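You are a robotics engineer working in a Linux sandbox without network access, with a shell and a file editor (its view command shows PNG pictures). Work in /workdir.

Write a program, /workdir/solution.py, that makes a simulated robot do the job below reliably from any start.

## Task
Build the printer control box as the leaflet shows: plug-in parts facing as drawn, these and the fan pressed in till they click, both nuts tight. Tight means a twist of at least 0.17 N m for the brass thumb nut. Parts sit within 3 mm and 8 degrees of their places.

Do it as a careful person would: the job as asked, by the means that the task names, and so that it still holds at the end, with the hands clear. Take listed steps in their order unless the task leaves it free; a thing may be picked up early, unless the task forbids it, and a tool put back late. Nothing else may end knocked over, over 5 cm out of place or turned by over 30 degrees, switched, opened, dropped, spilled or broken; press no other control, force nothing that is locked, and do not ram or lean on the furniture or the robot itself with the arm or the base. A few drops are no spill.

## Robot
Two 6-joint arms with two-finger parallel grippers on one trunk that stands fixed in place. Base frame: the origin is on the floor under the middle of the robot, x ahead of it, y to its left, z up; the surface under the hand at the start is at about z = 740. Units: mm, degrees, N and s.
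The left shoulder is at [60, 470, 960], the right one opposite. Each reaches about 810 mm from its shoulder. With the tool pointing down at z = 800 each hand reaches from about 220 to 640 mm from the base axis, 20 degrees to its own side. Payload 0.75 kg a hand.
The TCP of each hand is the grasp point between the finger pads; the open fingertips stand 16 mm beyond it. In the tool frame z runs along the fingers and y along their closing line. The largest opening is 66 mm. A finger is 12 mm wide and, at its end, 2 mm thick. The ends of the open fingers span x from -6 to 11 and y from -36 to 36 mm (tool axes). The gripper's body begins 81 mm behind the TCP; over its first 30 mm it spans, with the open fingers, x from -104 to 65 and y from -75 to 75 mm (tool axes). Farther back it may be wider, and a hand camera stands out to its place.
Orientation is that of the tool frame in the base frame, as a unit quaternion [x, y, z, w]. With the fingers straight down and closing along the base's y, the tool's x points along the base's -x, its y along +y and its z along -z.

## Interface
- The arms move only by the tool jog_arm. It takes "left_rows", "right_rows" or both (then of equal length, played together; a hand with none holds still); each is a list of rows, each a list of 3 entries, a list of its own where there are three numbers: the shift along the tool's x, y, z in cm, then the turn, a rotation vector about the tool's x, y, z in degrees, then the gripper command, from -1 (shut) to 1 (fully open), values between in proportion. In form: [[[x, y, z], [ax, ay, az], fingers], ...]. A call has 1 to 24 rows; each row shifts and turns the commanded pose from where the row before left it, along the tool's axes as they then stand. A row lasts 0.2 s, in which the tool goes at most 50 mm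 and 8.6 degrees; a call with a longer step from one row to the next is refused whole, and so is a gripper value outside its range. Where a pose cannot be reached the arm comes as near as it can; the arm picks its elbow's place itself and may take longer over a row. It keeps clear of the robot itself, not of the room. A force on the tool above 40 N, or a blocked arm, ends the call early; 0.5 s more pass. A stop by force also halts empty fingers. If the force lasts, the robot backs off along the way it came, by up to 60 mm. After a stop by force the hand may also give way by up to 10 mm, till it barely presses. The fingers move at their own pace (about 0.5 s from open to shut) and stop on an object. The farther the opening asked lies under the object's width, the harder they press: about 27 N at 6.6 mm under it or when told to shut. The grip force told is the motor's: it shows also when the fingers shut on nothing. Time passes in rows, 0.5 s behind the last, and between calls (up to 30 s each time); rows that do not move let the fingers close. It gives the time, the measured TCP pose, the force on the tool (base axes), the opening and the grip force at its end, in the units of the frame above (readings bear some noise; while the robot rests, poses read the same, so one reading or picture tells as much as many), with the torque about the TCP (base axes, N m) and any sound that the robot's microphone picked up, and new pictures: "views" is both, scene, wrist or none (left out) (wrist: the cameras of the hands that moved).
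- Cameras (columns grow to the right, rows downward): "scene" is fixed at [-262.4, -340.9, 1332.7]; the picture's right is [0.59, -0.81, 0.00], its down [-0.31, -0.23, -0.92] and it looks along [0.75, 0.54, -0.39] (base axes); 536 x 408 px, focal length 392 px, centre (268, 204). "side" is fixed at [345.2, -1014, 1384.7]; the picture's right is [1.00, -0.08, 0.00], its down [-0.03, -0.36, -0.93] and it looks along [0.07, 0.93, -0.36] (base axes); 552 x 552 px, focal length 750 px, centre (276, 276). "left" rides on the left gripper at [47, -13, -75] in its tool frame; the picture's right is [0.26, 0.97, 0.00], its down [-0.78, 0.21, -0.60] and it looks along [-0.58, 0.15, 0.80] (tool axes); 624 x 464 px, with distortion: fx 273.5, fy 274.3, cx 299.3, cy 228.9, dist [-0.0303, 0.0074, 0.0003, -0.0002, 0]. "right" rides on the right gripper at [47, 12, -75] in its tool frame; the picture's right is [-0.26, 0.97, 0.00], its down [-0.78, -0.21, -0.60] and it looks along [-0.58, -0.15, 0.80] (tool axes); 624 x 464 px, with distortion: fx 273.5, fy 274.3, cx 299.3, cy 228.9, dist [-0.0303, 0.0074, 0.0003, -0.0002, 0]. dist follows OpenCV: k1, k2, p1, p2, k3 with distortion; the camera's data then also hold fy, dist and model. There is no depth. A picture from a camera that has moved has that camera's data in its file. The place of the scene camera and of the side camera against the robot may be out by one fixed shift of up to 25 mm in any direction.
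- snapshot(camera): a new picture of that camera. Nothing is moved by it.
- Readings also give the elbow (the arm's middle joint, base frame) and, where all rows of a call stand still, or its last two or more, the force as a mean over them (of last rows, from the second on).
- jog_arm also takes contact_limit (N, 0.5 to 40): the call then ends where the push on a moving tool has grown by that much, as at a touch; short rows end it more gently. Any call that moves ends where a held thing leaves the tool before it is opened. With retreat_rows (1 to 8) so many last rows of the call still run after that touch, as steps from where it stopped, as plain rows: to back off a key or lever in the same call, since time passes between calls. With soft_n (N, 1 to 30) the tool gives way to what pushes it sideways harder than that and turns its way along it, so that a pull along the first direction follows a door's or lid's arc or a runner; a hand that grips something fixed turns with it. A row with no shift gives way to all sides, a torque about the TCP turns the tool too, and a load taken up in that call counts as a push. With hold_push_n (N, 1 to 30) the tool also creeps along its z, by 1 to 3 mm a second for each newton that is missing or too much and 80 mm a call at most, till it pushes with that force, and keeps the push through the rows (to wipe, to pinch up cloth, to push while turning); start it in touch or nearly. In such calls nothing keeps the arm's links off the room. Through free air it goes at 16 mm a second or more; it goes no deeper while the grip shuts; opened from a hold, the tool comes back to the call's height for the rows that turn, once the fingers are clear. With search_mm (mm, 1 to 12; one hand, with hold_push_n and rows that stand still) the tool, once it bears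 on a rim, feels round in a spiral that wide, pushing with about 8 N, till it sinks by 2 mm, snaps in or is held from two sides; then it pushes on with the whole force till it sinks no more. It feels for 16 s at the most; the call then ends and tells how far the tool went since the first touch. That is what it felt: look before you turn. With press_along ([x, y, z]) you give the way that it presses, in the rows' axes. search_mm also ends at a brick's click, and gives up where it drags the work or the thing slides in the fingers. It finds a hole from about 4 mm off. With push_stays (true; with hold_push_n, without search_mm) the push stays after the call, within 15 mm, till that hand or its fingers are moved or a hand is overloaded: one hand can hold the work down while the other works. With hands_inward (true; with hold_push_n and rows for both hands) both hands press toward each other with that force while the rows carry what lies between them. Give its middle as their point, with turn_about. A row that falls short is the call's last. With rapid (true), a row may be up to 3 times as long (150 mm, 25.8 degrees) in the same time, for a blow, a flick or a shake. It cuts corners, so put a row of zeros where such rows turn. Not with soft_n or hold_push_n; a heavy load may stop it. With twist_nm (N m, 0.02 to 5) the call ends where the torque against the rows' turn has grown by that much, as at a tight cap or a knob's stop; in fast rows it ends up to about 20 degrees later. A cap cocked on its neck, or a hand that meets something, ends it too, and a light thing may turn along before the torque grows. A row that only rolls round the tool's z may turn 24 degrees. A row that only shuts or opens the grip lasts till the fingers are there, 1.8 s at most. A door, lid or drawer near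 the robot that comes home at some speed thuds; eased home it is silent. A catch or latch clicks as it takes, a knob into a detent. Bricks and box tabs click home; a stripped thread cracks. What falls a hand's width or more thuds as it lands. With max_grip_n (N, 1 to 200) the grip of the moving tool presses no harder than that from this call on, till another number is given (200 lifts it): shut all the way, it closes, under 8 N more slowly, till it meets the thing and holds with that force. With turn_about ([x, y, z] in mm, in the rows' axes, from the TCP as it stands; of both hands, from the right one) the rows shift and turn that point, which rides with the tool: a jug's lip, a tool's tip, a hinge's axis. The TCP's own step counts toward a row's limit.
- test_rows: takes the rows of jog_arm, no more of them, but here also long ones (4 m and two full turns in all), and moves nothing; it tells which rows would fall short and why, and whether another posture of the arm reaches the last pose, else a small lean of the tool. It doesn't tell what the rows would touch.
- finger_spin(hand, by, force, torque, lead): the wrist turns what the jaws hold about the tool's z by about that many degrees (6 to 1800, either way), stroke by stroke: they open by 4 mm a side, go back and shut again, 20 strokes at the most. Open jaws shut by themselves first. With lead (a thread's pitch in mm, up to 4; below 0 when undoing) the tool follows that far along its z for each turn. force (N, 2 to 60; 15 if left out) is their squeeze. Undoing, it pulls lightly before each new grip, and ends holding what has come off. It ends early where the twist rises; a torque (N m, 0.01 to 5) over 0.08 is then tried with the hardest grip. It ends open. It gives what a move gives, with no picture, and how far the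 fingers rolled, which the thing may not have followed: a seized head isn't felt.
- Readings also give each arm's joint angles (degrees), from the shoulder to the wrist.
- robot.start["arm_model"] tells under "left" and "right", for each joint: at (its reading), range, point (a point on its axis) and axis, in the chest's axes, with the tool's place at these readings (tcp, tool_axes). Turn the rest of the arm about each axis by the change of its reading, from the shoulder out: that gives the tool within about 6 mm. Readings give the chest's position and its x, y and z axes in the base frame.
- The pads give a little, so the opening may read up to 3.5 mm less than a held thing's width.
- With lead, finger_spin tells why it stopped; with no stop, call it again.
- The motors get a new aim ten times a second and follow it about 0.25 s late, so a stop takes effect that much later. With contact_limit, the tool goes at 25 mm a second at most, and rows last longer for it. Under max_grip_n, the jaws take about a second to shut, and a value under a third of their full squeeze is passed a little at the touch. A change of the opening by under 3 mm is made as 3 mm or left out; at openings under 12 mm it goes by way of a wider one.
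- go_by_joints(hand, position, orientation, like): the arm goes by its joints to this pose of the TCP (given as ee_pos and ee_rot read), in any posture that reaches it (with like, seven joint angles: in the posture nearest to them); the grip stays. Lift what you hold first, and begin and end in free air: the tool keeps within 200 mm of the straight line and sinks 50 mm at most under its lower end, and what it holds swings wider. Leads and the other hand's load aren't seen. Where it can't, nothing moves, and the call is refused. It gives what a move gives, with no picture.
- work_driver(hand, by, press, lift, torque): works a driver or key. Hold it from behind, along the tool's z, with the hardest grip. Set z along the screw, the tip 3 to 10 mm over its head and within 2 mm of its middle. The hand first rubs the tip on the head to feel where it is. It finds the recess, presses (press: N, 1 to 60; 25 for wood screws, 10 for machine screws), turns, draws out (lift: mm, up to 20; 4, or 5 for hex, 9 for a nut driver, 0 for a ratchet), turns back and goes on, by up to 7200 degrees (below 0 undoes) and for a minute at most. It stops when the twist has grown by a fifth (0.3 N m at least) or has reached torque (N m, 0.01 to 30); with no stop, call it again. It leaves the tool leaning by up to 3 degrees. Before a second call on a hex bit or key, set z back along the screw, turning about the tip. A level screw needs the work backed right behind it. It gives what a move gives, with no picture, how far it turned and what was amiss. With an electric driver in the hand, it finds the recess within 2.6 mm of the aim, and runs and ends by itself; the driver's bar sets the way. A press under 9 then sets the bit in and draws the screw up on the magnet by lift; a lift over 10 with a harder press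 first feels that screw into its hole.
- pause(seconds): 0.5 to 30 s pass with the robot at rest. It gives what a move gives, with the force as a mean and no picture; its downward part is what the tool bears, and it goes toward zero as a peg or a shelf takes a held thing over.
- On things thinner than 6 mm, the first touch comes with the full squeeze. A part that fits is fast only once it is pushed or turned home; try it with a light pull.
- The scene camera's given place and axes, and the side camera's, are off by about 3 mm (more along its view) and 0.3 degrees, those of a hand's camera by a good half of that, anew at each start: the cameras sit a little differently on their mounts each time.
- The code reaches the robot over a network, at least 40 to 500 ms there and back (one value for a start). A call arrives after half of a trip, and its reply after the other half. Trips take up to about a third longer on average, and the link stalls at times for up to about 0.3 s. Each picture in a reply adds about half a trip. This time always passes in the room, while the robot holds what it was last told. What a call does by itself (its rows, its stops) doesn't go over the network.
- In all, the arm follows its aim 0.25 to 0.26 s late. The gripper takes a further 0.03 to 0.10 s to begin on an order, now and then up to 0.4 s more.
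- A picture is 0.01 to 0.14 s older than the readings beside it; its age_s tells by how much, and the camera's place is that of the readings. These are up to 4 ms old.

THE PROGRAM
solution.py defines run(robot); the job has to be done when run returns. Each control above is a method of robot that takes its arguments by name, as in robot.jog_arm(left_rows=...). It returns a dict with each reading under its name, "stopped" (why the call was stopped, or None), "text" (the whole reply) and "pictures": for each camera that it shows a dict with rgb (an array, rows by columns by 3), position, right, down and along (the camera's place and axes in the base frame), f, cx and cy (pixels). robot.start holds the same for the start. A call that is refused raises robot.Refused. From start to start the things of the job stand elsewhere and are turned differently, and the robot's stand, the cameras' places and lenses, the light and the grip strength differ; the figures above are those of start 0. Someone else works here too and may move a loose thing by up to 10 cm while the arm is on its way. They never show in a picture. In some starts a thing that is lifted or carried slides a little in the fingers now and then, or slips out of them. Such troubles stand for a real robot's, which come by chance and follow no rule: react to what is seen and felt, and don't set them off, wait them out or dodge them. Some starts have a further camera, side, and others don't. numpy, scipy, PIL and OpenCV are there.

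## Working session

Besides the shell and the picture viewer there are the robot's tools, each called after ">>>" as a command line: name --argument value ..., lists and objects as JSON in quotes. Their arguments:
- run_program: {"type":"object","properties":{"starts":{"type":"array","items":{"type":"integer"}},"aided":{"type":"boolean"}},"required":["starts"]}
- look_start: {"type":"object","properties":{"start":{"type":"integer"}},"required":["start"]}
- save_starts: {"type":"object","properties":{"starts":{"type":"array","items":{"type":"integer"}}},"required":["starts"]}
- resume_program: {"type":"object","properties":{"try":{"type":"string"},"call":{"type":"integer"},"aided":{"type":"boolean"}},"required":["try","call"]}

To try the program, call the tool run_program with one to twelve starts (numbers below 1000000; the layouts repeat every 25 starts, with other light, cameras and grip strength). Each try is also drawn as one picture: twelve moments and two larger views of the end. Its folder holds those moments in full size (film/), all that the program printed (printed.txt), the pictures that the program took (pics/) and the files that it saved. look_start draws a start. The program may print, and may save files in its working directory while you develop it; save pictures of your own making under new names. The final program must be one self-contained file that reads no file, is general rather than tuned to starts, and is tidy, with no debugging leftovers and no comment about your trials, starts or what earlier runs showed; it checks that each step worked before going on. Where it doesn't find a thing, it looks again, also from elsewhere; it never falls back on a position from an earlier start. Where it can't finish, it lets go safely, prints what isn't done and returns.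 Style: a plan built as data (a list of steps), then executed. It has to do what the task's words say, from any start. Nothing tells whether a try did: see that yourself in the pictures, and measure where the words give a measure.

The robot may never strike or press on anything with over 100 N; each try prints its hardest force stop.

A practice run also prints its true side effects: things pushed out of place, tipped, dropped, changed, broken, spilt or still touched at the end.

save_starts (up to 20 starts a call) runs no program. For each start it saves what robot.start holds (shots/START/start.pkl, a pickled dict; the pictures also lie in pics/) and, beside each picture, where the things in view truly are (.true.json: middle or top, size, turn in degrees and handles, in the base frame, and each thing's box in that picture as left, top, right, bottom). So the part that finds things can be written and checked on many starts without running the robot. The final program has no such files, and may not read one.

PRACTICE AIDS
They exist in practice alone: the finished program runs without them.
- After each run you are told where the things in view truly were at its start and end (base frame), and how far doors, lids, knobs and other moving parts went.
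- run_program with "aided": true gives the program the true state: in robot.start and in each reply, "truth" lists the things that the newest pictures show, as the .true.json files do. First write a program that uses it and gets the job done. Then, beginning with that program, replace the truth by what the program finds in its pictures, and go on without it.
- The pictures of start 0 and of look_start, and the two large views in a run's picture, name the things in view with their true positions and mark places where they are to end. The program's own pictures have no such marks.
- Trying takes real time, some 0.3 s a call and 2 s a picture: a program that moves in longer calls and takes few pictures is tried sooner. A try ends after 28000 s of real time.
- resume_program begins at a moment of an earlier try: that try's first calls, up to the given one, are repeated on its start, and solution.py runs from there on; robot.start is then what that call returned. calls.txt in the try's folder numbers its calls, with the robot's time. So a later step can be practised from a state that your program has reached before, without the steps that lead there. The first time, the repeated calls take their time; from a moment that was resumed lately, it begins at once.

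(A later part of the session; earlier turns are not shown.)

>>> run_program --starts '[22,23,24,110,111,112,113,114,115,116]'

```text
start 22: the program ran to its end; ended at 2340 s after 1692 calls; force stops 0; side effects: none; picture: runs/036_start22/film.png
truly, at the start (base frame, mm): main board middle [568.0, 315.0, 767.0], turned -90.0 degrees; case hood middle [583.0, -279.0, 769.0], turned -115.0 degrees; motor driver middle [533.0, 414.0, 756.0], turned 81.0 degrees; motor driver middle [417.0, 399.0, 751.0], turned 169.0 degrees; motor driver middle [418.0, 263.0, 750.0], turned -180.0 degrees; motor driver middle [520.0, 218.0, 756.0], turned -48.0 degrees; red blade fuse middle [558.0, 182.0, 746.0], turned -90.0 degrees; blue blade fuse middle [587.0, 218.0, 751.0], turned -95.0 degrees; green terminal plug middle [430.0, -103.0, 746.0], turned 67.0 degrees; orange terminal plug middle [417.0, -197.0, 750.0], turned 54.0 degrees; radio module middle [467.0, 213.0, 762.0], turned -90.0 degrees; case fan middle [472.0, -187.0, 758.0], turned -95.0 degrees; brass thumb nut middle [467.0, -242.0, 755.0], turned -95.0 degrees; brass thumb nut middle [463.0, -288.0, 755.0], turned -95.0 degrees; module board middle [528.0, 315.0, 748.0], turned -90.0 degrees; hood board middle [538.0, -190.0, 747.0], turned -95.0 degrees
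truly, at the end (base frame, mm): main board middle [557.0, 56.0, 763.0], turned -91.0 degrees; case hood middle [557.0, 56.0, 778.0], turned -91.0 degrees; motor driver middle [589.0, 42.0, 765.0], turned -91.0 degrees; motor driver middle [588.0, 14.0, 765.0], turned -92.0 degrees; motor driver middle [589.0, 70.0, 765.0], turned -91.0 degrees; motor driver middle [590.0, 98.0, 765.0], turned -91.0 degrees; red blade fuse middle [526.0, 105.0, 764.0], turned 89.0 degrees; blue blade fuse middle [525.0, 81.0, 764.0], turned 89.0 degrees; green terminal plug middle [523.0, 49.0, 765.0], turned -91.0 degrees; orange terminal plug middle [522.0, 15.0, 765.0], turned -91.0 degrees; radio module middle [557.0, 101.0, 768.0], turned -91.0 degrees; case fan middle [557.0, 56.0, 799.0], turned 0.0 degrees; brass thumb nut middle [558.0, 139.0, 796.0], turned -24.0 degrees; brass thumb nut middle [555.0, -27.0, 796.0], turned 169.0 degrees; module board middle [528.0, 315.0, 748.0], turned -90.0 degrees; hood board middle [538.0, -190.0, 747.0], turned -95.0 degrees
The control box is built.

start 23: the program ran to its end; ended at 2328 s after 1712 calls; force stops 0; side effects: none; picture: runs/036_start23/film.png
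truly, at the start (base frame, mm): main board middle [578.0, 299.0, 767.0], turned -40.0 degrees; case hood middle [569.0, -205.0, 769.0], turned -92.0 degrees; motor driver middle [467.0, 396.0, 756.0], turned 90.0 degrees; motor driver middle [540.0, 183.0, 750.0], turned -90.0 degrees; motor driver middle [438.0, 222.0, 756.0], turned 128.0 degrees; motor driver middle [508.0, 417.0, 756.0], turned -135.0 degrees; red blade fuse middle [426.0, 413.0, 750.0], turned -180.0 degrees; blue blade fuse middle [470.0, 330.0, 757.0], turned 113.0 degrees; green terminal plug middle [471.0, -106.0, 758.0], turned -92.0 degrees; orange terminal plug middle [556.0, -63.0, 746.0], turned -133.0 degrees; radio module middle [468.0, 216.0, 762.0], turned -90.0 degrees; case fan middle [467.0, -204.0, 758.0], turned -92.0 degrees; brass thumb nut middle [470.0, -298.0, 756.0], turned -103.0 degrees; brass thumb nut middle [423.0, -261.0, 750.0], turned -1.0 degrees; module board middle [528.0, 318.0, 748.0], turned -90.0 degrees; control case middle [558.0, 60.0, 769.0], turned -90.0 degrees
truly, at the end (base frame, mm): main board middle [556.0, 57.0, 763.0], turned -91.0 degrees; case hood middle [556.0, 56.0, 778.0], turned -91.0 degrees; case fan middle [556.0, 56.0, 799.0], turned -91.0 degrees; brass thumb nut middle [558.0, 140.0, 796.0], turned 139.0 degrees; brass thumb nut middle [554.0, -26.0, 796.0], turned -42.0 degrees; module board middle [528.0, 318.0, 748.0], turned -90.0 degrees; hood board middle [533.0, -204.0, 747.0], turned -92.0 degrees
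Trying again to plug the driver into socket E, as the driver was not where it had been.
Trying again to plug the orange plug into socket HEAT, as the orange plug was not where it had been.
Trying again to set a nut on the right stud, as the nut was not where it had been.
The control box is built.

start 24: the program ran to its end; ended at 2479 s after 1894 calls; force stops 0; side effects: none; picture: runs/036_start24/film.png
truly, at the start (base frame, mm): main board middle [523.0, 401.0, 767.0], turned -15.0 degrees; case hood middle [515.0, -127.0, 769.0], turned -97.0 degrees; motor driver middle [375.0, 442.0, 756.0], turned 44.0 degrees; motor driver middle [413.0, 422.0, 758.0], turned -91.0 degrees; motor driver middle [378.0, 315.0, 756.0], turned -55.0 degrees; motor driver middle [374.0, 261.0, 756.0], turned 26.0 degrees; red blade fuse middle [441.0, 246.0, 751.0], turned 67.0 degrees; blue blade fuse middle [470.0, 284.0, 751.0], turned 62.0 degrees; green terminal plug middle [408.0, -56.0, 758.0], turned -89.0 degrees; orange terminal plug middle [419.0, -12.0, 746.0], turned 158.0 degrees; radio module middle [411.0, 254.0, 762.0], turned -91.0 degrees; case fan middle [382.0, -139.0, 758.0], turned 114.0 degrees; brass thumb nut middle [484.0, -282.0, 750.0], turned -70.0 degrees; brass thumb nut middle [391.0, -236.0, 755.0], turned -1.0 degrees; hood board middle [475.0, -150.0, 747.0], turned -89.0 degrees; module board middle [472.0, 355.0, 748.0], turned -91.0 degrees
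truly, at the end (base frame, mm): main board middle [505.0, 106.0, 763.0], turned -91.0 degrees; case hood middle [506.0, 107.0, 778.0], turned -90.0 degrees; motor driver middle [537.0, 64.0, 765.0], turned -90.0 degrees; motor driver middle [538.0, 148.0, 765.0], turned -91.0 degrees; motor driver middle [537.0, 92.0, 765.0], turned -90.0 degrees; motor driver middle [538.0, 120.0, 765.0], turned -91.0 degrees; red blade fuse middle [474.0, 155.0, 764.0], turned 89.0 degrees; blue blade fuse middle [474.0, 131.0, 764.0], turned 89.0 degrees; green terminal plug middle [471.0, 99.0, 765.0], turned -90.0 degrees; orange terminal plug middle [471.0, 65.0, 765.0], turned -91.0 degrees; radio module middle [505.0, 151.0, 768.0], turned -91.0 degrees; case fan middle [506.0, 107.0, 799.0], turned -90.0 degrees; brass thumb nut middle [505.0, 24.0, 796.0], turned 2.0 degrees; brass thumb nut middle [506.0, 190.0, 796.0], turned -101.0 degrees; module board middle [474.0, 355.0, 748.0], turned -90.0 degrees; hood board middle [475.0, -150.0, 747.0], turned -89.0 degrees
The control box is built.

start 110: the program ran to its end; ended at 2309 s after 1645 calls; force stops 0; side effects: none; picture: runs/036_start110/film.png
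truly, at the start (base frame, mm): main board middle [482.0, 299.0, 767.0], turned -89.0 degrees; case hood middle [492.0, -205.0, 769.0], turned -90.0 degrees; motor driver middle [381.0, 398.0, 758.0], turned -89.0 degrees; motor driver middle [388.0, 250.0, 756.0], turned -49.0 degrees; motor driver middle [482.0, 200.0, 756.0], turned -91.0 degrees; motor driver middle [448.0, 419.0, 756.0], turned -44.0 degrees; red blade fuse middle [351.0, 225.0, 751.0], turned 3.0 degrees; blue blade fuse middle [443.0, 196.0, 751.0], turned 67.0 degrees; green terminal plug middle [413.0, -62.0, 746.0], turned -4.0 degrees; orange terminal plug middle [341.0, -129.0, 746.0], turned 160.0 degrees; radio module middle [382.0, 197.0, 762.0], turned -89.0 degrees; case fan middle [390.0, -207.0, 758.0], turned -90.0 degrees; brass thumb nut middle [390.0, -262.0, 755.0], turned -90.0 degrees; brass thumb nut middle [437.0, -327.0, 755.0], turned 32.0 degrees; module board middle [442.0, 299.0, 748.0], turned -89.0 degrees; control case middle [458.0, 60.0, 769.0], turned -90.0 degrees
truly, at the end (base frame, mm): main board middle [457.0, 57.0, 763.0], turned -91.0 degrees; case hood middle [458.0, 58.0, 778.0], turned 89.0 degrees; motor driver middle [490.0, 98.0, 765.0], turned -91.0 degrees; motor driver middle [489.0, 42.0, 765.0], turned -91.0 degrees; motor driver middle [490.0, 70.0, 765.0], turned -92.0 degrees; motor driver middle [488.0, 14.0, 765.0], turned -90.0 degrees; green terminal plug middle [423.0, 50.0, 765.0], turned -91.0 degrees; orange terminal plug middle [422.0, 16.0, 765.0], turned -92.0 degrees; radio module middle [458.0, 102.0, 768.0], turned -92.0 degrees; case fan middle [458.0, 58.0, 799.0], turned -91.0 degrees; brass thumb nut middle [459.0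, 140.0, 796.0], turned 170.0 degrees; brass thumb nut middle [456.0, -26.0, 796.0], turned -85.0 degrees; module board middle [442.0, 300.0, 748.0], turned -90.0 degrees; hood board middle [457.0, -204.0, 747.0], turned -90.0 degrees
Trying again to plug the radio into socket RADIO, as the radio was not where it had been.
Trying again to plug the radio into socket RADIO, as the radio was not where it had been.
The control box is built.

start 111: the program ran to its end; ended at 2177 s after 1701 calls; force stops 0; side effects: none; picture: runs/036_start111/film.png
truly, at the start (base frame, mm): main board middle [569.0, 319.0, 767.0], turned -89.0 degrees; case hood middle [589.0, -260.0, 769.0], turned 114.0 degrees; motor driver middle [468.0, 416.0, 758.0], turned -89.0 degrees; motor driver middle [421.0, 344.0, 752.0], turned 168.0 degrees; motor driver middle [429.0, 299.0, 756.0], turned 63.0 degrees; motor driver middle [484.0, 260.0, 756.0], turned 58.0 degrees; red blade fuse middle [441.0, 265.0, 751.0], turned 14.0 degrees; blue blade fuse middle [555.0, 418.0, 751.0], turned -37.0 degrees; green terminal plug middle [423.0, -273.0, 750.0], turned 157.0 degrees; orange terminal plug middle [442.0, -72.0, 750.0], turned -14.0 degrees; radio module middle [471.0, 215.0, 762.0], turned -89.0 degrees; case fan middle [455.0, -207.0, 758.0], turned -80.0 degrees; brass thumb nut middle [464.0, -261.0, 755.0], turned -80.0 degrees; brass thumb nut middle [492.0, -92.0, 755.0], turned 180.0 degrees; module board middle [529.0, 318.0, 748.0], turned -89.0 degrees; hood board middle [519.0, -193.0, 747.0], turned -80.0 degrees
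truly, at the end (base frame, mm): main board middle [554.0, 55.0, 763.0], turned -91.0 degrees; case hood middle [554.0, 56.0, 778.0], turned 89.0 degrees; motor driver middle [587.0, 97.0, 765.0], turned -91.0 degrees; motor driver middle [585.0, 13.0, 765.0], turned -91.0 degrees; motor driver middle [586.0, 69.0, 765.0], turned -91.0 degrees; motor driver middle [586.0, 41.0, 765.0], turned -91.0 degrees; red blade fuse middle [523.0, 104.0, 764.0], turned 89.0 degrees; blue blade fuse middle [523.0, 80.0, 764.0], turned 89.0 degrees; green terminal plug middle [520.0, 48.0, 765.0], turned -91.0 degrees; orange terminal plug middle [520.0, 14.0, 765.0], turned -91.0 degrees; case fan middle [554.0, 56.0, 800.0], turned -1.0 degrees; brass thumb nut middle [552.0, -28.0, 796.0], turned -100.0 degrees; brass thumb nut middle [555.0, 138.0, 796.0], turned 48.0 degrees; module board middle [529.0, 318.0, 748.0], turned -89.0 degrees; hood board middle [520.0, -193.0, 747.0], turned -80.0 degrees
Trying again to plug the radio into socket RADIO, as the radio was not where it had been.
Trying again to put the hood on, as the hood slipped out of the fingers.
The control box is built.

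start 112: the program ran to its end; ended at 2426 s after 1641 calls; force stops 0; side effects: none; picture: runs/036_start112/film.png
truly, at the start (base frame, mm): main board middle [518.0, 415.0, 767.0], turned -90.0 degrees; case hood middle [528.0, -184.0, 768.0], turned -102.0 degrees; motor driver middle [481.0, 512.0, 756.0], turned -1.0 degrees; motor driver middle [552.0, 278.0, 748.0], turned 11.0 degrees; motor driver middle [542.0, 518.0, 756.0], turned -92.0 degrees; motor driver middle [367.0, 496.0, 748.0], turned -16.0 degrees; red blade fuse middle [437.0, 432.0, 751.0], turned -111.0 degrees; blue blade fuse middle [368.0, 350.0, 746.0], turned 118.0 degrees; green terminal plug middle [386.0, -6.0, 750.0], turned -40.0 degrees; orange terminal plug middle [413.0, 25.0, 754.0], turned 154.0 degrees; radio module middle [417.0, 313.0, 762.0], turned -90.0 degrees; case fan middle [417.0, -86.0, 758.0], turned -99.0 degrees; brass thumb nut middle [408.0, -140.0, 755.0], turned -99.0 degrees; brass thumb nut middle [376.0, -175.0, 755.0], turned -108.0 degrees; module board middle [478.0, 415.0, 748.0], turned -90.0 degrees; hood board middle [482.0, -93.0, 747.0], turned -99.0 degrees
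truly, at the end (base frame, mm): main board middle [504.0, 155.0, 763.0], turned -91.0 degrees; case hood middle [505.0, 155.0, 778.0], turned -91.0 degrees; motor driver middle [536.0, 140.0, 765.0], turned -91.0 degrees; motor driver middle [537.0, 196.0, 765.0], turned -91.0 degrees; motor driver middle [536.0, 112.0, 765.0], turned -91.0 degrees; motor driver middle [537.0, 168.0, 765.0], turned -91.0 degrees; red blade fuse middle [473.0, 203.0, 764.0], turned 89.0 degrees; green terminal plug middle [470.0, 147.0, 765.0], turned -91.0 degrees; orange terminal plug middle [470.0, 113.0, 765.0], turned -91.0 degrees; case fan middle [505.0, 155.0, 799.0], turned 89.0 degrees; brass thumb nut middle [506.0, 238.0, 796.0], turned 107.0 degrees; brass thumb nut middle [503.0, 72.0, 796.0], turned 2.0 degrees; module board middle [480.0, 415.0, 748.0], turned -89.0 degrees; control case middle [504.0, 155.0, 769.0], turned -91.0 degrees
The control box is built.

start 113: the program ran to its end; ended at 3283 s after 2009 calls; force stops 0; side effects: none; picture: runs/036_start113/film.png
truly, at the start (base frame, mm): main board middle [634.0, 380.0, 767.0], turned 12.0 degrees; case hood middle [645.0, -229.0, 767.0], turned -121.0 degrees; motor driver middle [480.0, 425.0, 756.0], turned 33.0 degrees; motor driver middle [566.0, 264.0, 756.0], turned -32.0 degrees; motor driver middle [585.0, 472.0, 756.0], turned -148.0 degrees; motor driver middle [518.0, 365.0, 758.0], turned -90.0 degrees; red blade fuse middle [563.0, 224.0, 743.0], turned -57.0 degrees; blue blade fuse middle [468.0, 281.0, 746.0], turned -180.0 degrees; green terminal plug middle [592.0, -81.0, 754.0], turned -174.0 degrees; orange terminal plug middle [482.0, -43.0,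 754.0], turned 171.0 degrees; radio module middle [517.0, 263.0, 762.0], turned -90.0 degrees; case fan middle [513.0, -143.0, 758.0], turned -92.0 degrees; brass thumb nut middle [511.0, -198.0, 755.0], turned -92.0 degrees; brass thumb nut middle [510.0, -244.0, 755.0], turned -92.0 degrees; module board middle [578.0, 365.0, 748.0], turned -90.0 degrees; hood board middle [579.0, -142.0, 747.0], turned -92.0 degrees
truly, at the end (base frame, mm): main board middle [603.0, 105.0, 763.0], turned -91.0 degrees; case hood middle [604.0, 106.0, 778.0], turned -91.0 degrees; green terminal plug middle [569.0, 98.0, 765.0], turned -91.0 degrees; case fan middle [604.0, 106.0, 799.0], turned 89.0 degrees; brass thumb nut middle [604.0, 188.0, 796.0], turned 167.0 degrees; brass thumb nut middle [602.0, 22.0, 796.0], turned 166.0 degrees; module board middle [578.0, 366.0, 748.0], turned -90.0 degrees
Trying again to plug the red fuse into socket 10A, as the red fuse was not where it had been.
Trying again to plug the orange plug into socket HEAT, as the orange plug was not where it had been.
The control box is built.

start 114: the program ran to its end; ended at 2486 s after 1625 calls; force stops 1, the hardest at 40 N; side effects: none; picture: runs/036_start114/film.png
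truly, at the start (base frame, mm): main board middle [496.0, 480.0, 765.0], turned -178.0 degrees; case hood middle [487.0, -137.0, 769.0], turned -110.0 degrees; motor driver middle [368.0, 514.0, 758.0], turned -90.0 degrees; motor driver middle [368.0, 481.0, 758.0], turned -90.0 degrees; motor driver middle [345.0, 409.0, 756.0], turned -83.0 degrees; motor driver middle [483.0, 293.0, 756.0], turned -77.0 degrees; red blade fuse middle [447.0, 286.0, 748.0], turned -101.0 degrees; blue blade fuse middle [308.0, 314.0, 743.0], turned -179.0 degrees; green terminal plug middle [396.0, 1.0, 754.0], turned 103.0 degrees; orange terminal plug middle [341.0, 30.0, 754.0], turned 74.0 degrees; radio module middle [367.0, 313.0, 762.0], turned -90.0 degrees; case fan middle [362.0, -98.0, 758.0], turned -90.0 degrees; brass thumb nut middle [362.0, -153.0, 755.0], turned -90.0 degrees; brass thumb nut middle [362.0, -199.0, 755.0], turned -90.0 degrees; hood board middle [428.0, -95.0, 747.0], turned -90.0 degrees; control case middle [458.0, 160.0, 769.0], turned -90.0 degrees
truly, at the end (base frame, mm): main board middle [456.0, 157.0, 763.0], turned -91.0 degrees; case hood middle [456.0, 158.0, 778.0], turned -90.0 degrees; motor driver middle [487.0, 115.0, 765.0], turned -90.0 degrees; case fan middle [456.0, 158.0, 799.0], turned 0.0 degrees; brass thumb nut middle [456.0, 240.0, 796.0], turned 137.0 degrees; brass thumb nut middle [455.0, 74.0, 796.0], turned 153.0 degrees; module board middle [428.0, 416.0, 748.0], turned -90.0 degrees; control case middle [456.0, 157.0, 769.0], turned -90.0 degrees; hood board middle [428.0, -95.0, 747.0], turned -90.0 degrees
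Trying again to plug the red fuse into socket 10A, as the red fuse was not gripped.
Trying again to plug the blue fuse into socket 15A, as the blue fuse was not where it had been.
Trying again to set a nut on the right stud, as the nut was not where it had been.
The control box is built.

start 115: the program ran to its end; ended at 2146 s after 1628 calls; force stops 0; side effects: none; picture: runs/036_start115/film.png
truly, at the start (base frame, mm): main board middle [527.0, 352.0, 767.0], turned -87.0 degrees; case hood middle [519.0, -157.0, 769.0], turned -97.0 degrees; motor driver middle [452.0, 400.0, 756.0], turned -173.0 degrees; motor driver middle [357.0, 270.0, 749.0], turned -174.0 degrees; motor driver middle [445.0, 244.0, 756.0], turned -62.0 degrees; motor driver middle [481.0, 459.0, 756.0], turned -65.0 degrees; red blade fuse middle [380.0, 423.0, 751.0], turned -145.0 degrees; blue blade fuse middle [542.0, 251.0, 751.0], turned 136.0 degrees; green terminal plug middle [387.0, -13.0, 749.0], turned 30.0 degrees; orange terminal plug middle [528.0, -42.0, 754.0], turned 22.0 degrees; radio module middle [416.0, 253.0, 762.0], turned -88.0 degrees; case fan middle [417.0, -149.0, 758.0], turned -97.0 degrees; brass thumb nut middle [420.0, -228.0, 755.0], turned 125.0 degrees; brass thumb nut middle [375.0, -242.0, 755.0], turned 83.0 degrees; module board middle [473.0, 357.0, 748.0], turned -88.0 degrees; control case middle [508.0, 110.0, 769.0], turned -90.0 degrees
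truly, at the end (base frame, mm): main board middle [506.0, 107.0, 763.0], turned -90.0 degrees; case hood middle [506.0, 107.0, 778.0], turned -90.0 degrees; motor driver middle [538.0, 120.0, 765.0], turned -90.0 degrees; motor driver middle [538.0, 64.0, 765.0], turned -90.0 degrees; motor driver middle [538.0, 148.0, 765.0], turned -90.0 degrees; motor driver middle [538.0, 92.0, 765.0], turned -90.0 degrees; red blade fuse middle [474.0, 155.0, 764.0], turned 89.0 degrees; blue blade fuse middle [474.0, 131.0, 764.0], turned 89.0 degrees; green terminal plug middle [472.0, 99.0, 765.0], turned -90.0 degrees; orange terminal plug middle [472.0, 65.0, 765.0], turned -90.0 degrees; radio module middle [506.0, 152.0, 768.0], turned -90.0 degrees; case fan middle [506.0, 107.0, 800.0], turned 0.0 degrees; brass thumb nut middle [507.0, 189.0, 796.0], turned -54.0 degrees; brass thumb nut middle [506.0, 23.0, 796.0], turned -159.0 degrees; module board middle [474.0, 358.0, 748.0], turned -88.0 degrees; hood board middle [483.0, -153.0, 747.0], turned -97.0 degrees
Trying again to set a nut on the right stud, as the right arm was stopped on its way.
Trying again to set a nut on the right stud, as the nut slipped out of the fingers.
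Trying again to set a nut on the right stud, as the nut slipped out of the fingers.
The control box is built.

start 116: the program ran to its end; ended at 2993 s after 1778 calls; force stops 0; side effects: none; picture: runs/036_start116/film.png
truly, at the start (base frame, mm): main board middle [568.0, 408.0, 763.0], turned -130.0 degrees; case hood middle [576.0, -231.0, 769.0], turned -97.0 degrees; motor driver middle [548.0, 249.0, 756.0], turned 81.0 degrees; motor driver middle [432.0, 318.0, 756.0], turned 170.0 degrees; motor driver middle [496.0, 166.0, 750.0], turned -88.0 degrees; motor driver middle [420.0, 203.0, 756.0], turned 48.0 degrees; red blade fuse middle [506.0, 292.0, 751.0], turned 49.0 degrees; blue blade fuse middle [484.0, 235.0, 751.0], turned 114.0 degrees; green terminal plug middle [538.0, -84.0, 746.0], turned -107.0 degrees; orange terminal plug middle [486.0, -274.0, 754.0], turned 161.0 degrees; radio module middle [458.0, 211.0, 762.0], turned -86.0 degrees; case fan middle [475.0, -220.0, 758.0], turned -97.0 degrees; brass thumb nut middle [445.0, -123.0, 750.0], turned 8.0 degrees; brass thumb nut middle [419.0, -290.0, 752.0], turned -93.0 degrees; module board middle [511.0, 317.0, 748.0], turned -86.0 degrees; control case middle [558.0, 60.0, 769.0], turned -90.0 degrees
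truly, at the end (base frame, mm): main board middle [556.0, 57.0, 763.0], turned -91.0 degrees; case hood middle [556.0, 57.0, 778.0], turned -91.0 degrees; motor driver middle [588.0, 43.0, 765.0], turned -91.0 degrees; motor driver middle [587.0, 15.0, 765.0], turned -89.0 degrees; motor driver middle [588.0, 71.0, 765.0], turned -91.0 degrees; motor driver middle [589.0, 99.0, 765.0], turned -91.0 degrees; red blade fuse middle [525.0, 106.0, 764.0], turned 88.0 degrees; blue blade fuse middle [524.0, 82.0, 764.0], turned 88.0 degrees; green terminal plug middle [522.0, 50.0, 766.0], turned -91.0 degrees; orange terminal plug middle [521.0, 16.0, 765.0], turned -91.0 degrees; radio module middle [556.0, 102.0, 769.0], turned -92.0 degrees; case fan middle [556.0, 57.0, 799.0], turned 89.0 degrees; brass thumb nut middle [554.0, -26.0, 796.0], turned 127.0 degrees; brass thumb nut middle [557.0, 140.0, 796.0], turned -144.0 degrees; module board middle [512.0, 317.0, 748.0], turned -86.0 degrees; hood board middle [541.0, -226.0, 747.0], turned -97.0 degrees
Trying again to set a nut on the right stud, as the nut was not where it had been.
The control box is built.
```

```bash
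cd /workdir; md5sum solution.py; ls runs/036_start23 | head; head -c 900 runs/036_start23/calls.txt; echo; grep -n -i -E "snap|click|torque|thud|crack|stopped" runs/036_start114/calls.txt | cut -c1-260 | head -30; cat rv.py
```

```text
c19274e6cd9f4efc7493d19643a441ce  solution.py
calls.txt
film
film.png
pics
printed.txt
solution.py
1 0.8 s go_by_joints
2 1.7 s go_by_joints
3 4.7 s jog_arm
4 7.3 s jog_arm
5 8.4 s pause
6 8.5 s snapshot
7 11.6 s jog_arm
8 12.7 s pause
9 12.8 s snapshot
10 14.5 s jog_arm
11 15.6 s pause
12 15.8 s snapshot
13 17.6 s jog_arm
14 18.8 s pause
15 18.9 s snapshot
16 21.0 s jog_arm
17 22.1 s pause
18 22.2 s snapshot
19 24.2 s jog_arm
20 25.3 s pause
21 25.4 s snapshot
22 28.3 s jog_arm
23 29.4 s pause
24 29.6 s snapshot
25 32.6 s jog_arm
26 35.3 s jog_arm
27 36.4 s pause
28 36.5 s snapshot
29 39.4 s jog_arm
30 40.5 s pause
31 40.6 s snapshot
32 42.3 s jog_arm
33 43.4 s pause
34 43.5 s snapshot
35 45.5 s jog_arm
36 46.7 s pause
37 46.8 s snapshot
38 48.9 s jog_arm
39 50.0 s pause
40 50.1 s snapshot
41 52.0 s jog_arm
42 53.1 s pause
43 53.2 s snapshot
44 56.1 s jog_arm
45 57.2 s pause
46 57.3 s snapshot
47 64.8 s jog_arm
48 66.0 s jog_arm
49 67.1 s pause
50 67.3 s snapshot
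51 73.3 s jog_arm
52
6:6 10.7 s snapshot
9:9 15.6 s snapshot
12:12 19.2 s snapshot
15:15 23.0 s snapshot
18:18 27.0 s snapshot
21:21 30.9 s snapshot
24:24 35.9 s snapshot
28:28 43.9 s snapshot
31:31 48.7 s snapshot
34:34 52.5 s snapshot
37:37 56.3 s snapshot
40:40 60.2 s snapshot
43:43 63.9 s snapshot
46:46 68.7 s snapshot
50:50 79.5 s snapshot
54:54 90.1 s snapshot
57:57 98.0 s snapshot
61:61 111.1 s snapshot
64:64 117.9 s snapshot
68:68 128.0 s snapshot
71:71 133.6 s snapshot
75:75 145.5 s snapshot
78:78 150.6 s snapshot
83:83 163.6 s snapshot
87:87 176.7 s snapshot
90:90 183.8 s snapshot
94:94 196.0 s snapshot
98:98 207.4 s snapshot
102:102 218.4 s snapshot
106:106 228.3 s snapshot
# rv.py cols scale run:n,n ... : raw pictures by file number (scale<1: whole picture, else the middle)
import sys,glob,cv2,numpy as np
s=float(sys.argv[2]); c=int(sys.argv[1]); L=[]
for a in sys.argv[3:]:
    r,ns=a.split(':')
    for n in ns.split(','):
        im=cv2.imread(glob.glob(f'/workdir/runs/{r}/pics/{int(n):03d}_*.png')[0]); im=im if s<1 else im[60:300,170:450]
        im=cv2.resize(im,None,fx=s,fy=s,interpolation=cv2.INTER_AREA if s<1 else cv2.INTER_CUBIC); cv2.putText(im,r[9:]+':'+n,(2,12),0,.45,(0,255,255),1); L.append(im)
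L+=[L[0]*0]*(-len(L)%c)
cv2.imwrite('/workdir/v/a.png',np.vstack([np.hstack(L[i:i+c]) for i in range(0,len(L),c)]))
```

```bash
cd /workdir; export OMP_NUM_THREADS=1; cat > /tmp/t7.py <<'E'
import glob,cv2,numpy as np
L=[]
for s in (23,113,114,110,111,112):
    P=sorted(glob.glob(f'/workdir/runs/036_start{s}/pics/*.png'),key=lambda p:int(p.split('/')[-1].split('_')[0]))
    best=None
    for p in P[::-1][:150]:
        im=cv2.imread(p); h=cv2.cvtColor(im,cv2.COLOR_BGR2HSV).astype(int)
        green=((h[...,0]>45)&(h[...,0]<85)&(h[...,1]>60)).sum()
        if green>9000: best=p; break
    print(s,best,green)
    im=cv2.imread(best); cv2.putText(im,f'{s} '+best.split('/')[-1],(5,18),0,.6,(0,255,255),2); L.append(im)
cv2.imwrite('/workdir/v/a.png',np.vstack([np.hstack(L[:3]),np.hstack(L[3:])]))
E
python3 /tmp/t7.py
```

```text
23 /workdir/runs/036_start23/pics/1120_right.png 20998
113 /workdir/runs/036_start113/pics/1453_right.png 19145
114 /workdir/runs/036_start114/pics/1066_right.png 18142
110 /workdir/runs/036_start110/pics/1231_right.png 18052
111 /workdir/runs/036_start111/pics/1164_right.png 19272
112 /workdir/runs/036_start112/pics/1077_right.png 19887
```

View /workdir/v/a.png

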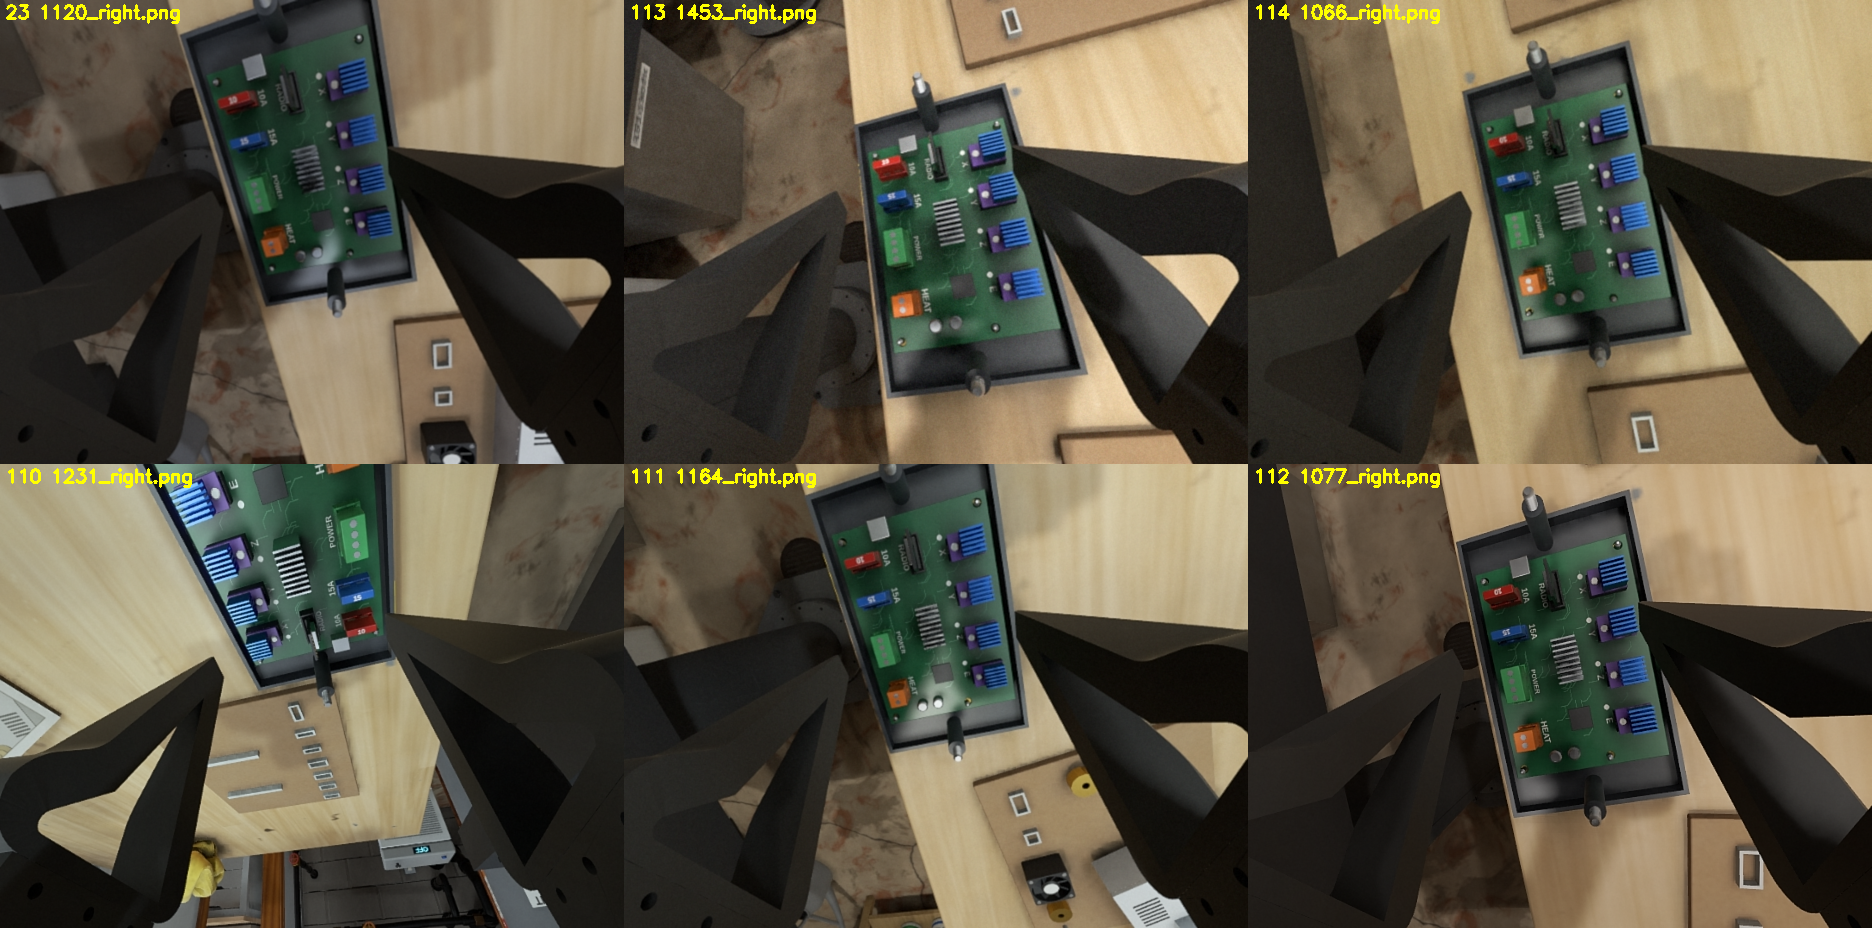

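View /workdir/runs/036_start115/film.png

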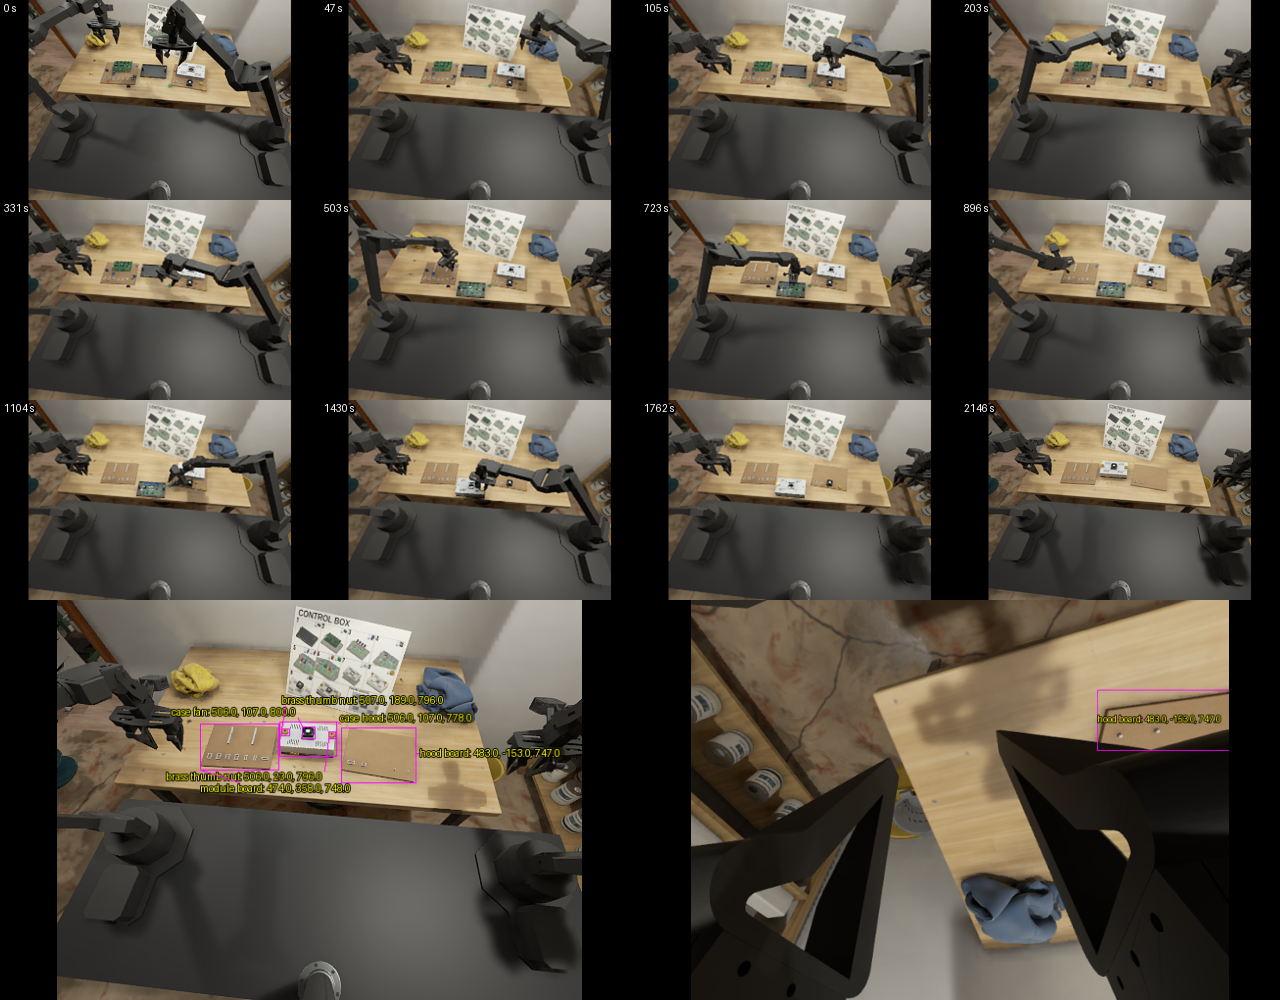

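```bash
cd /workdir; export OMP_NUM_THREADS=1; cat > /tmp/t8.py <<'E'
import glob,cv2,numpy as np
rows=[]
for s,last in ((23,1120),(113,1453),(114,1066),(111,1164),(112,1077),(22,1300)):
    P=[p for p in sorted(glob.glob(f'/workdir/runs/036_start{s}/pics/*.png'),key=lambda p:int(p.split('/')[-1].split('_')[0])) if int(p.split('/')[-1].split('_')[0])<=last+25]
    L=[]
    for p in P[::-1]:
        im=cv2.imread(p); h=cv2.cvtColor(im,cv2.COLOR_BGR2HSV).astype(int)
        green=((h[...,0]>45)&(h[...,0]<85)&(h[...,1]>60)).sum()
        if green>5000:
            im=cv2.resize(im,None,fx=.5,fy=.5,interpolation=cv2.INTER_AREA); cv2.putText(im,f'{s} '+p.split('/')[-1][:-4],(5,14),0,.45,(0,255,255),1); L.append(im)
        if len(L)==6: break
    rows.append(np.hstack(L))
cv2.imwrite('/workdir/v/a.png',np.vstack(rows))
E
python3 /tmp/t8.py
```

```text
(no output)
```

View /workdir/v/a.png

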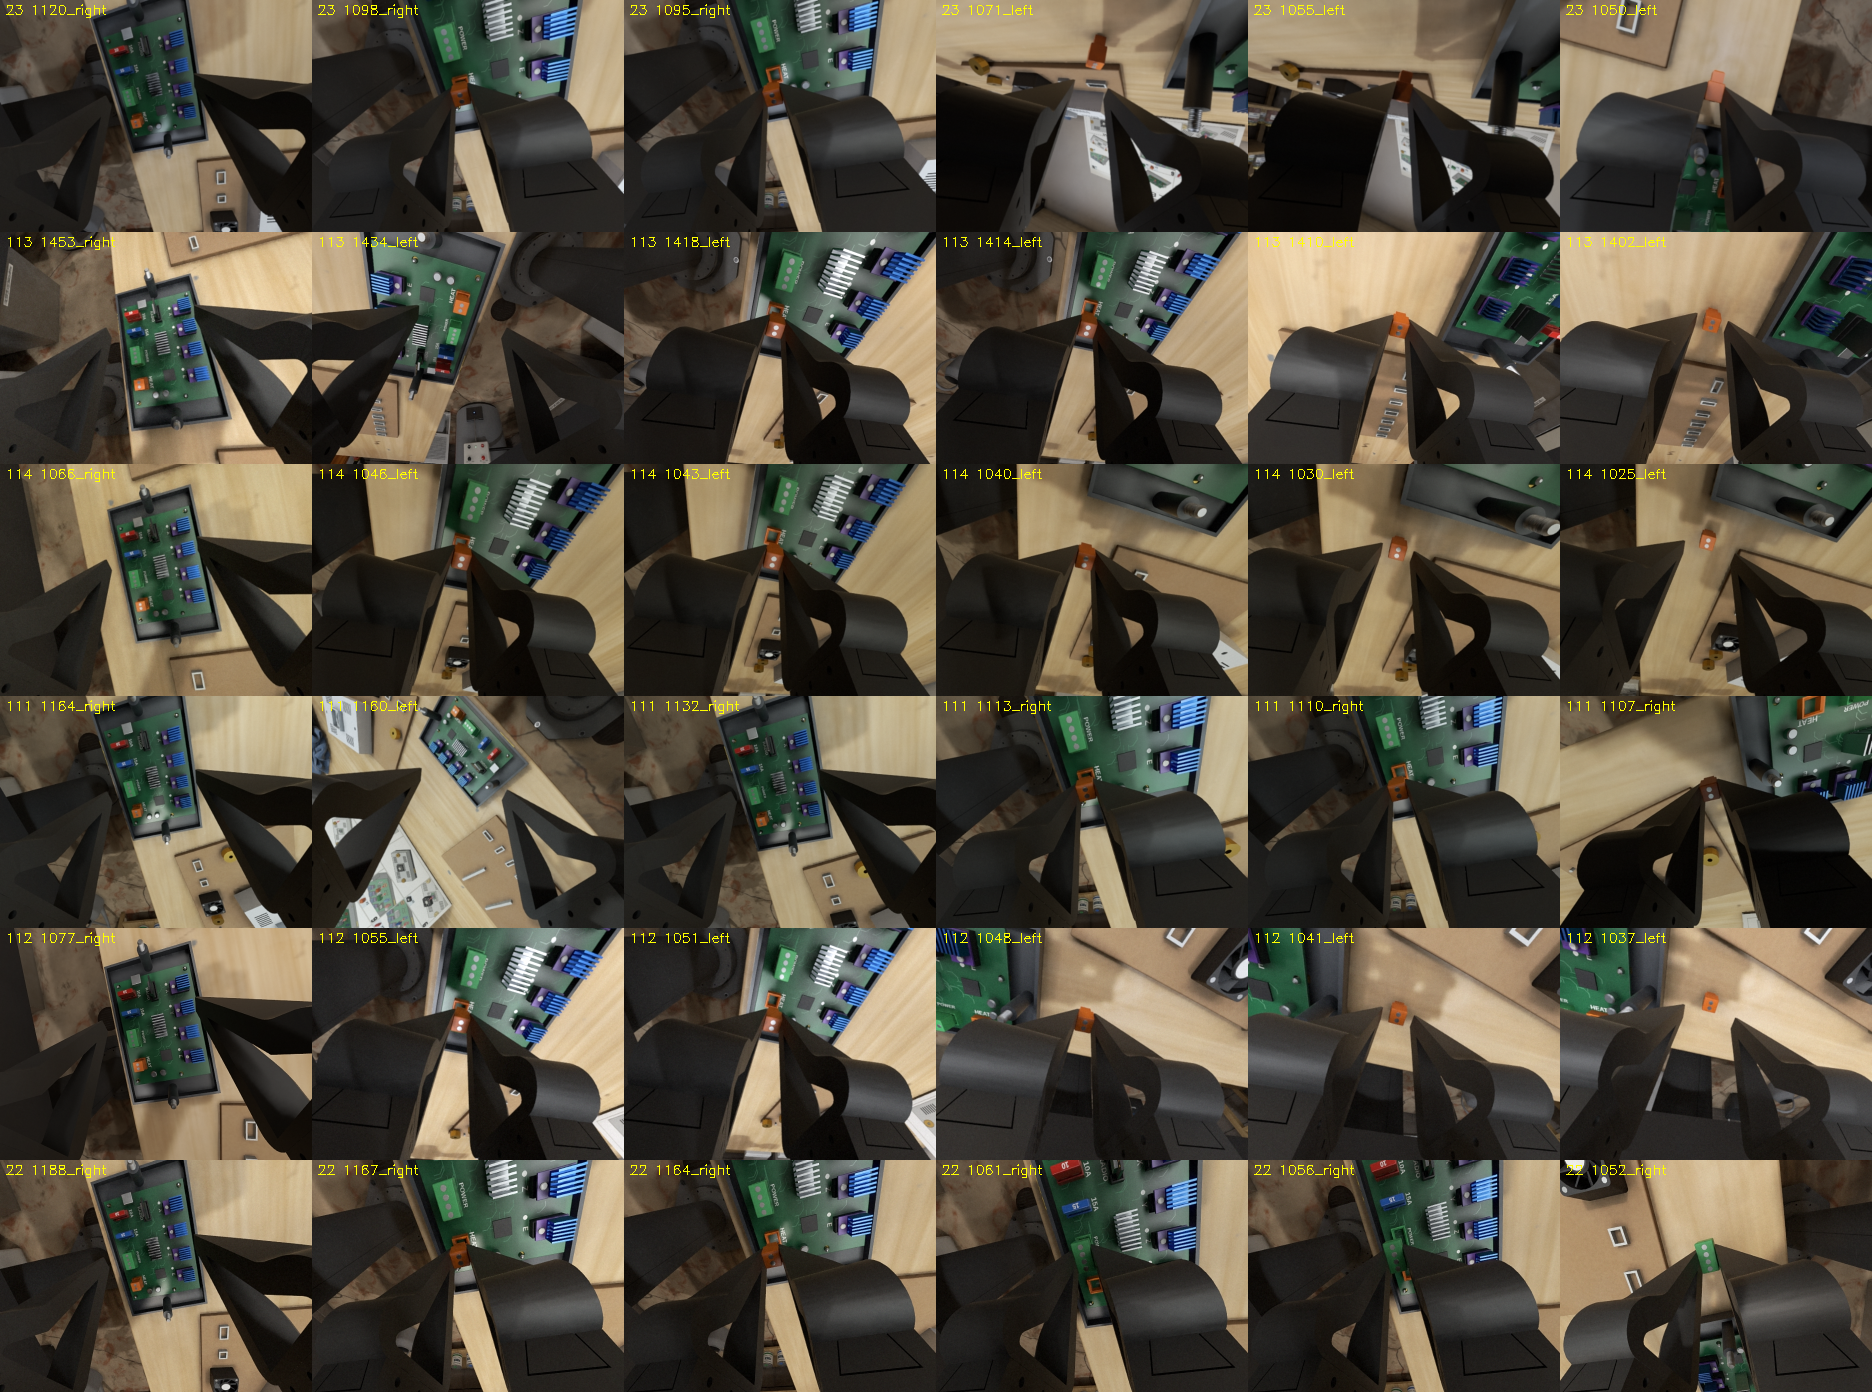

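```bash
cd /workdir; export OMP_NUM_THREADS=1; cat > /tmp/t9.py <<'E'
import glob,cv2,numpy as np
L=[]
for s,n,(x,y) in ((23,1120,(205,45)),(113,1453,(235,105)),(114,1066,(230,90)),(111,1164,(205,40)),(112,1077,(225,80)),(22,1188,(190,45))):
    im=cv2.imread(glob.glob(f'/workdir/runs/036_start{s}/pics/{n}_*.png')[0])[y:y+235,x:x+115].astype(float)
    im=(255*(im/np.percentile(im,99.5)).clip(0,1)**.7).astype(np.uint8)
    im=cv2.resize(im,None,fx=2.8,fy=2.8,interpolation=cv2.INTER_CUBIC); cv2.putText(im,str(s),(5,18),0,.6,(0,255,255),2); L.append(im)
cv2.imwrite('/workdir/v/a.png',np.hstack(L))
E
python3 /tmp/t9.py
```

```text
(no output)
```

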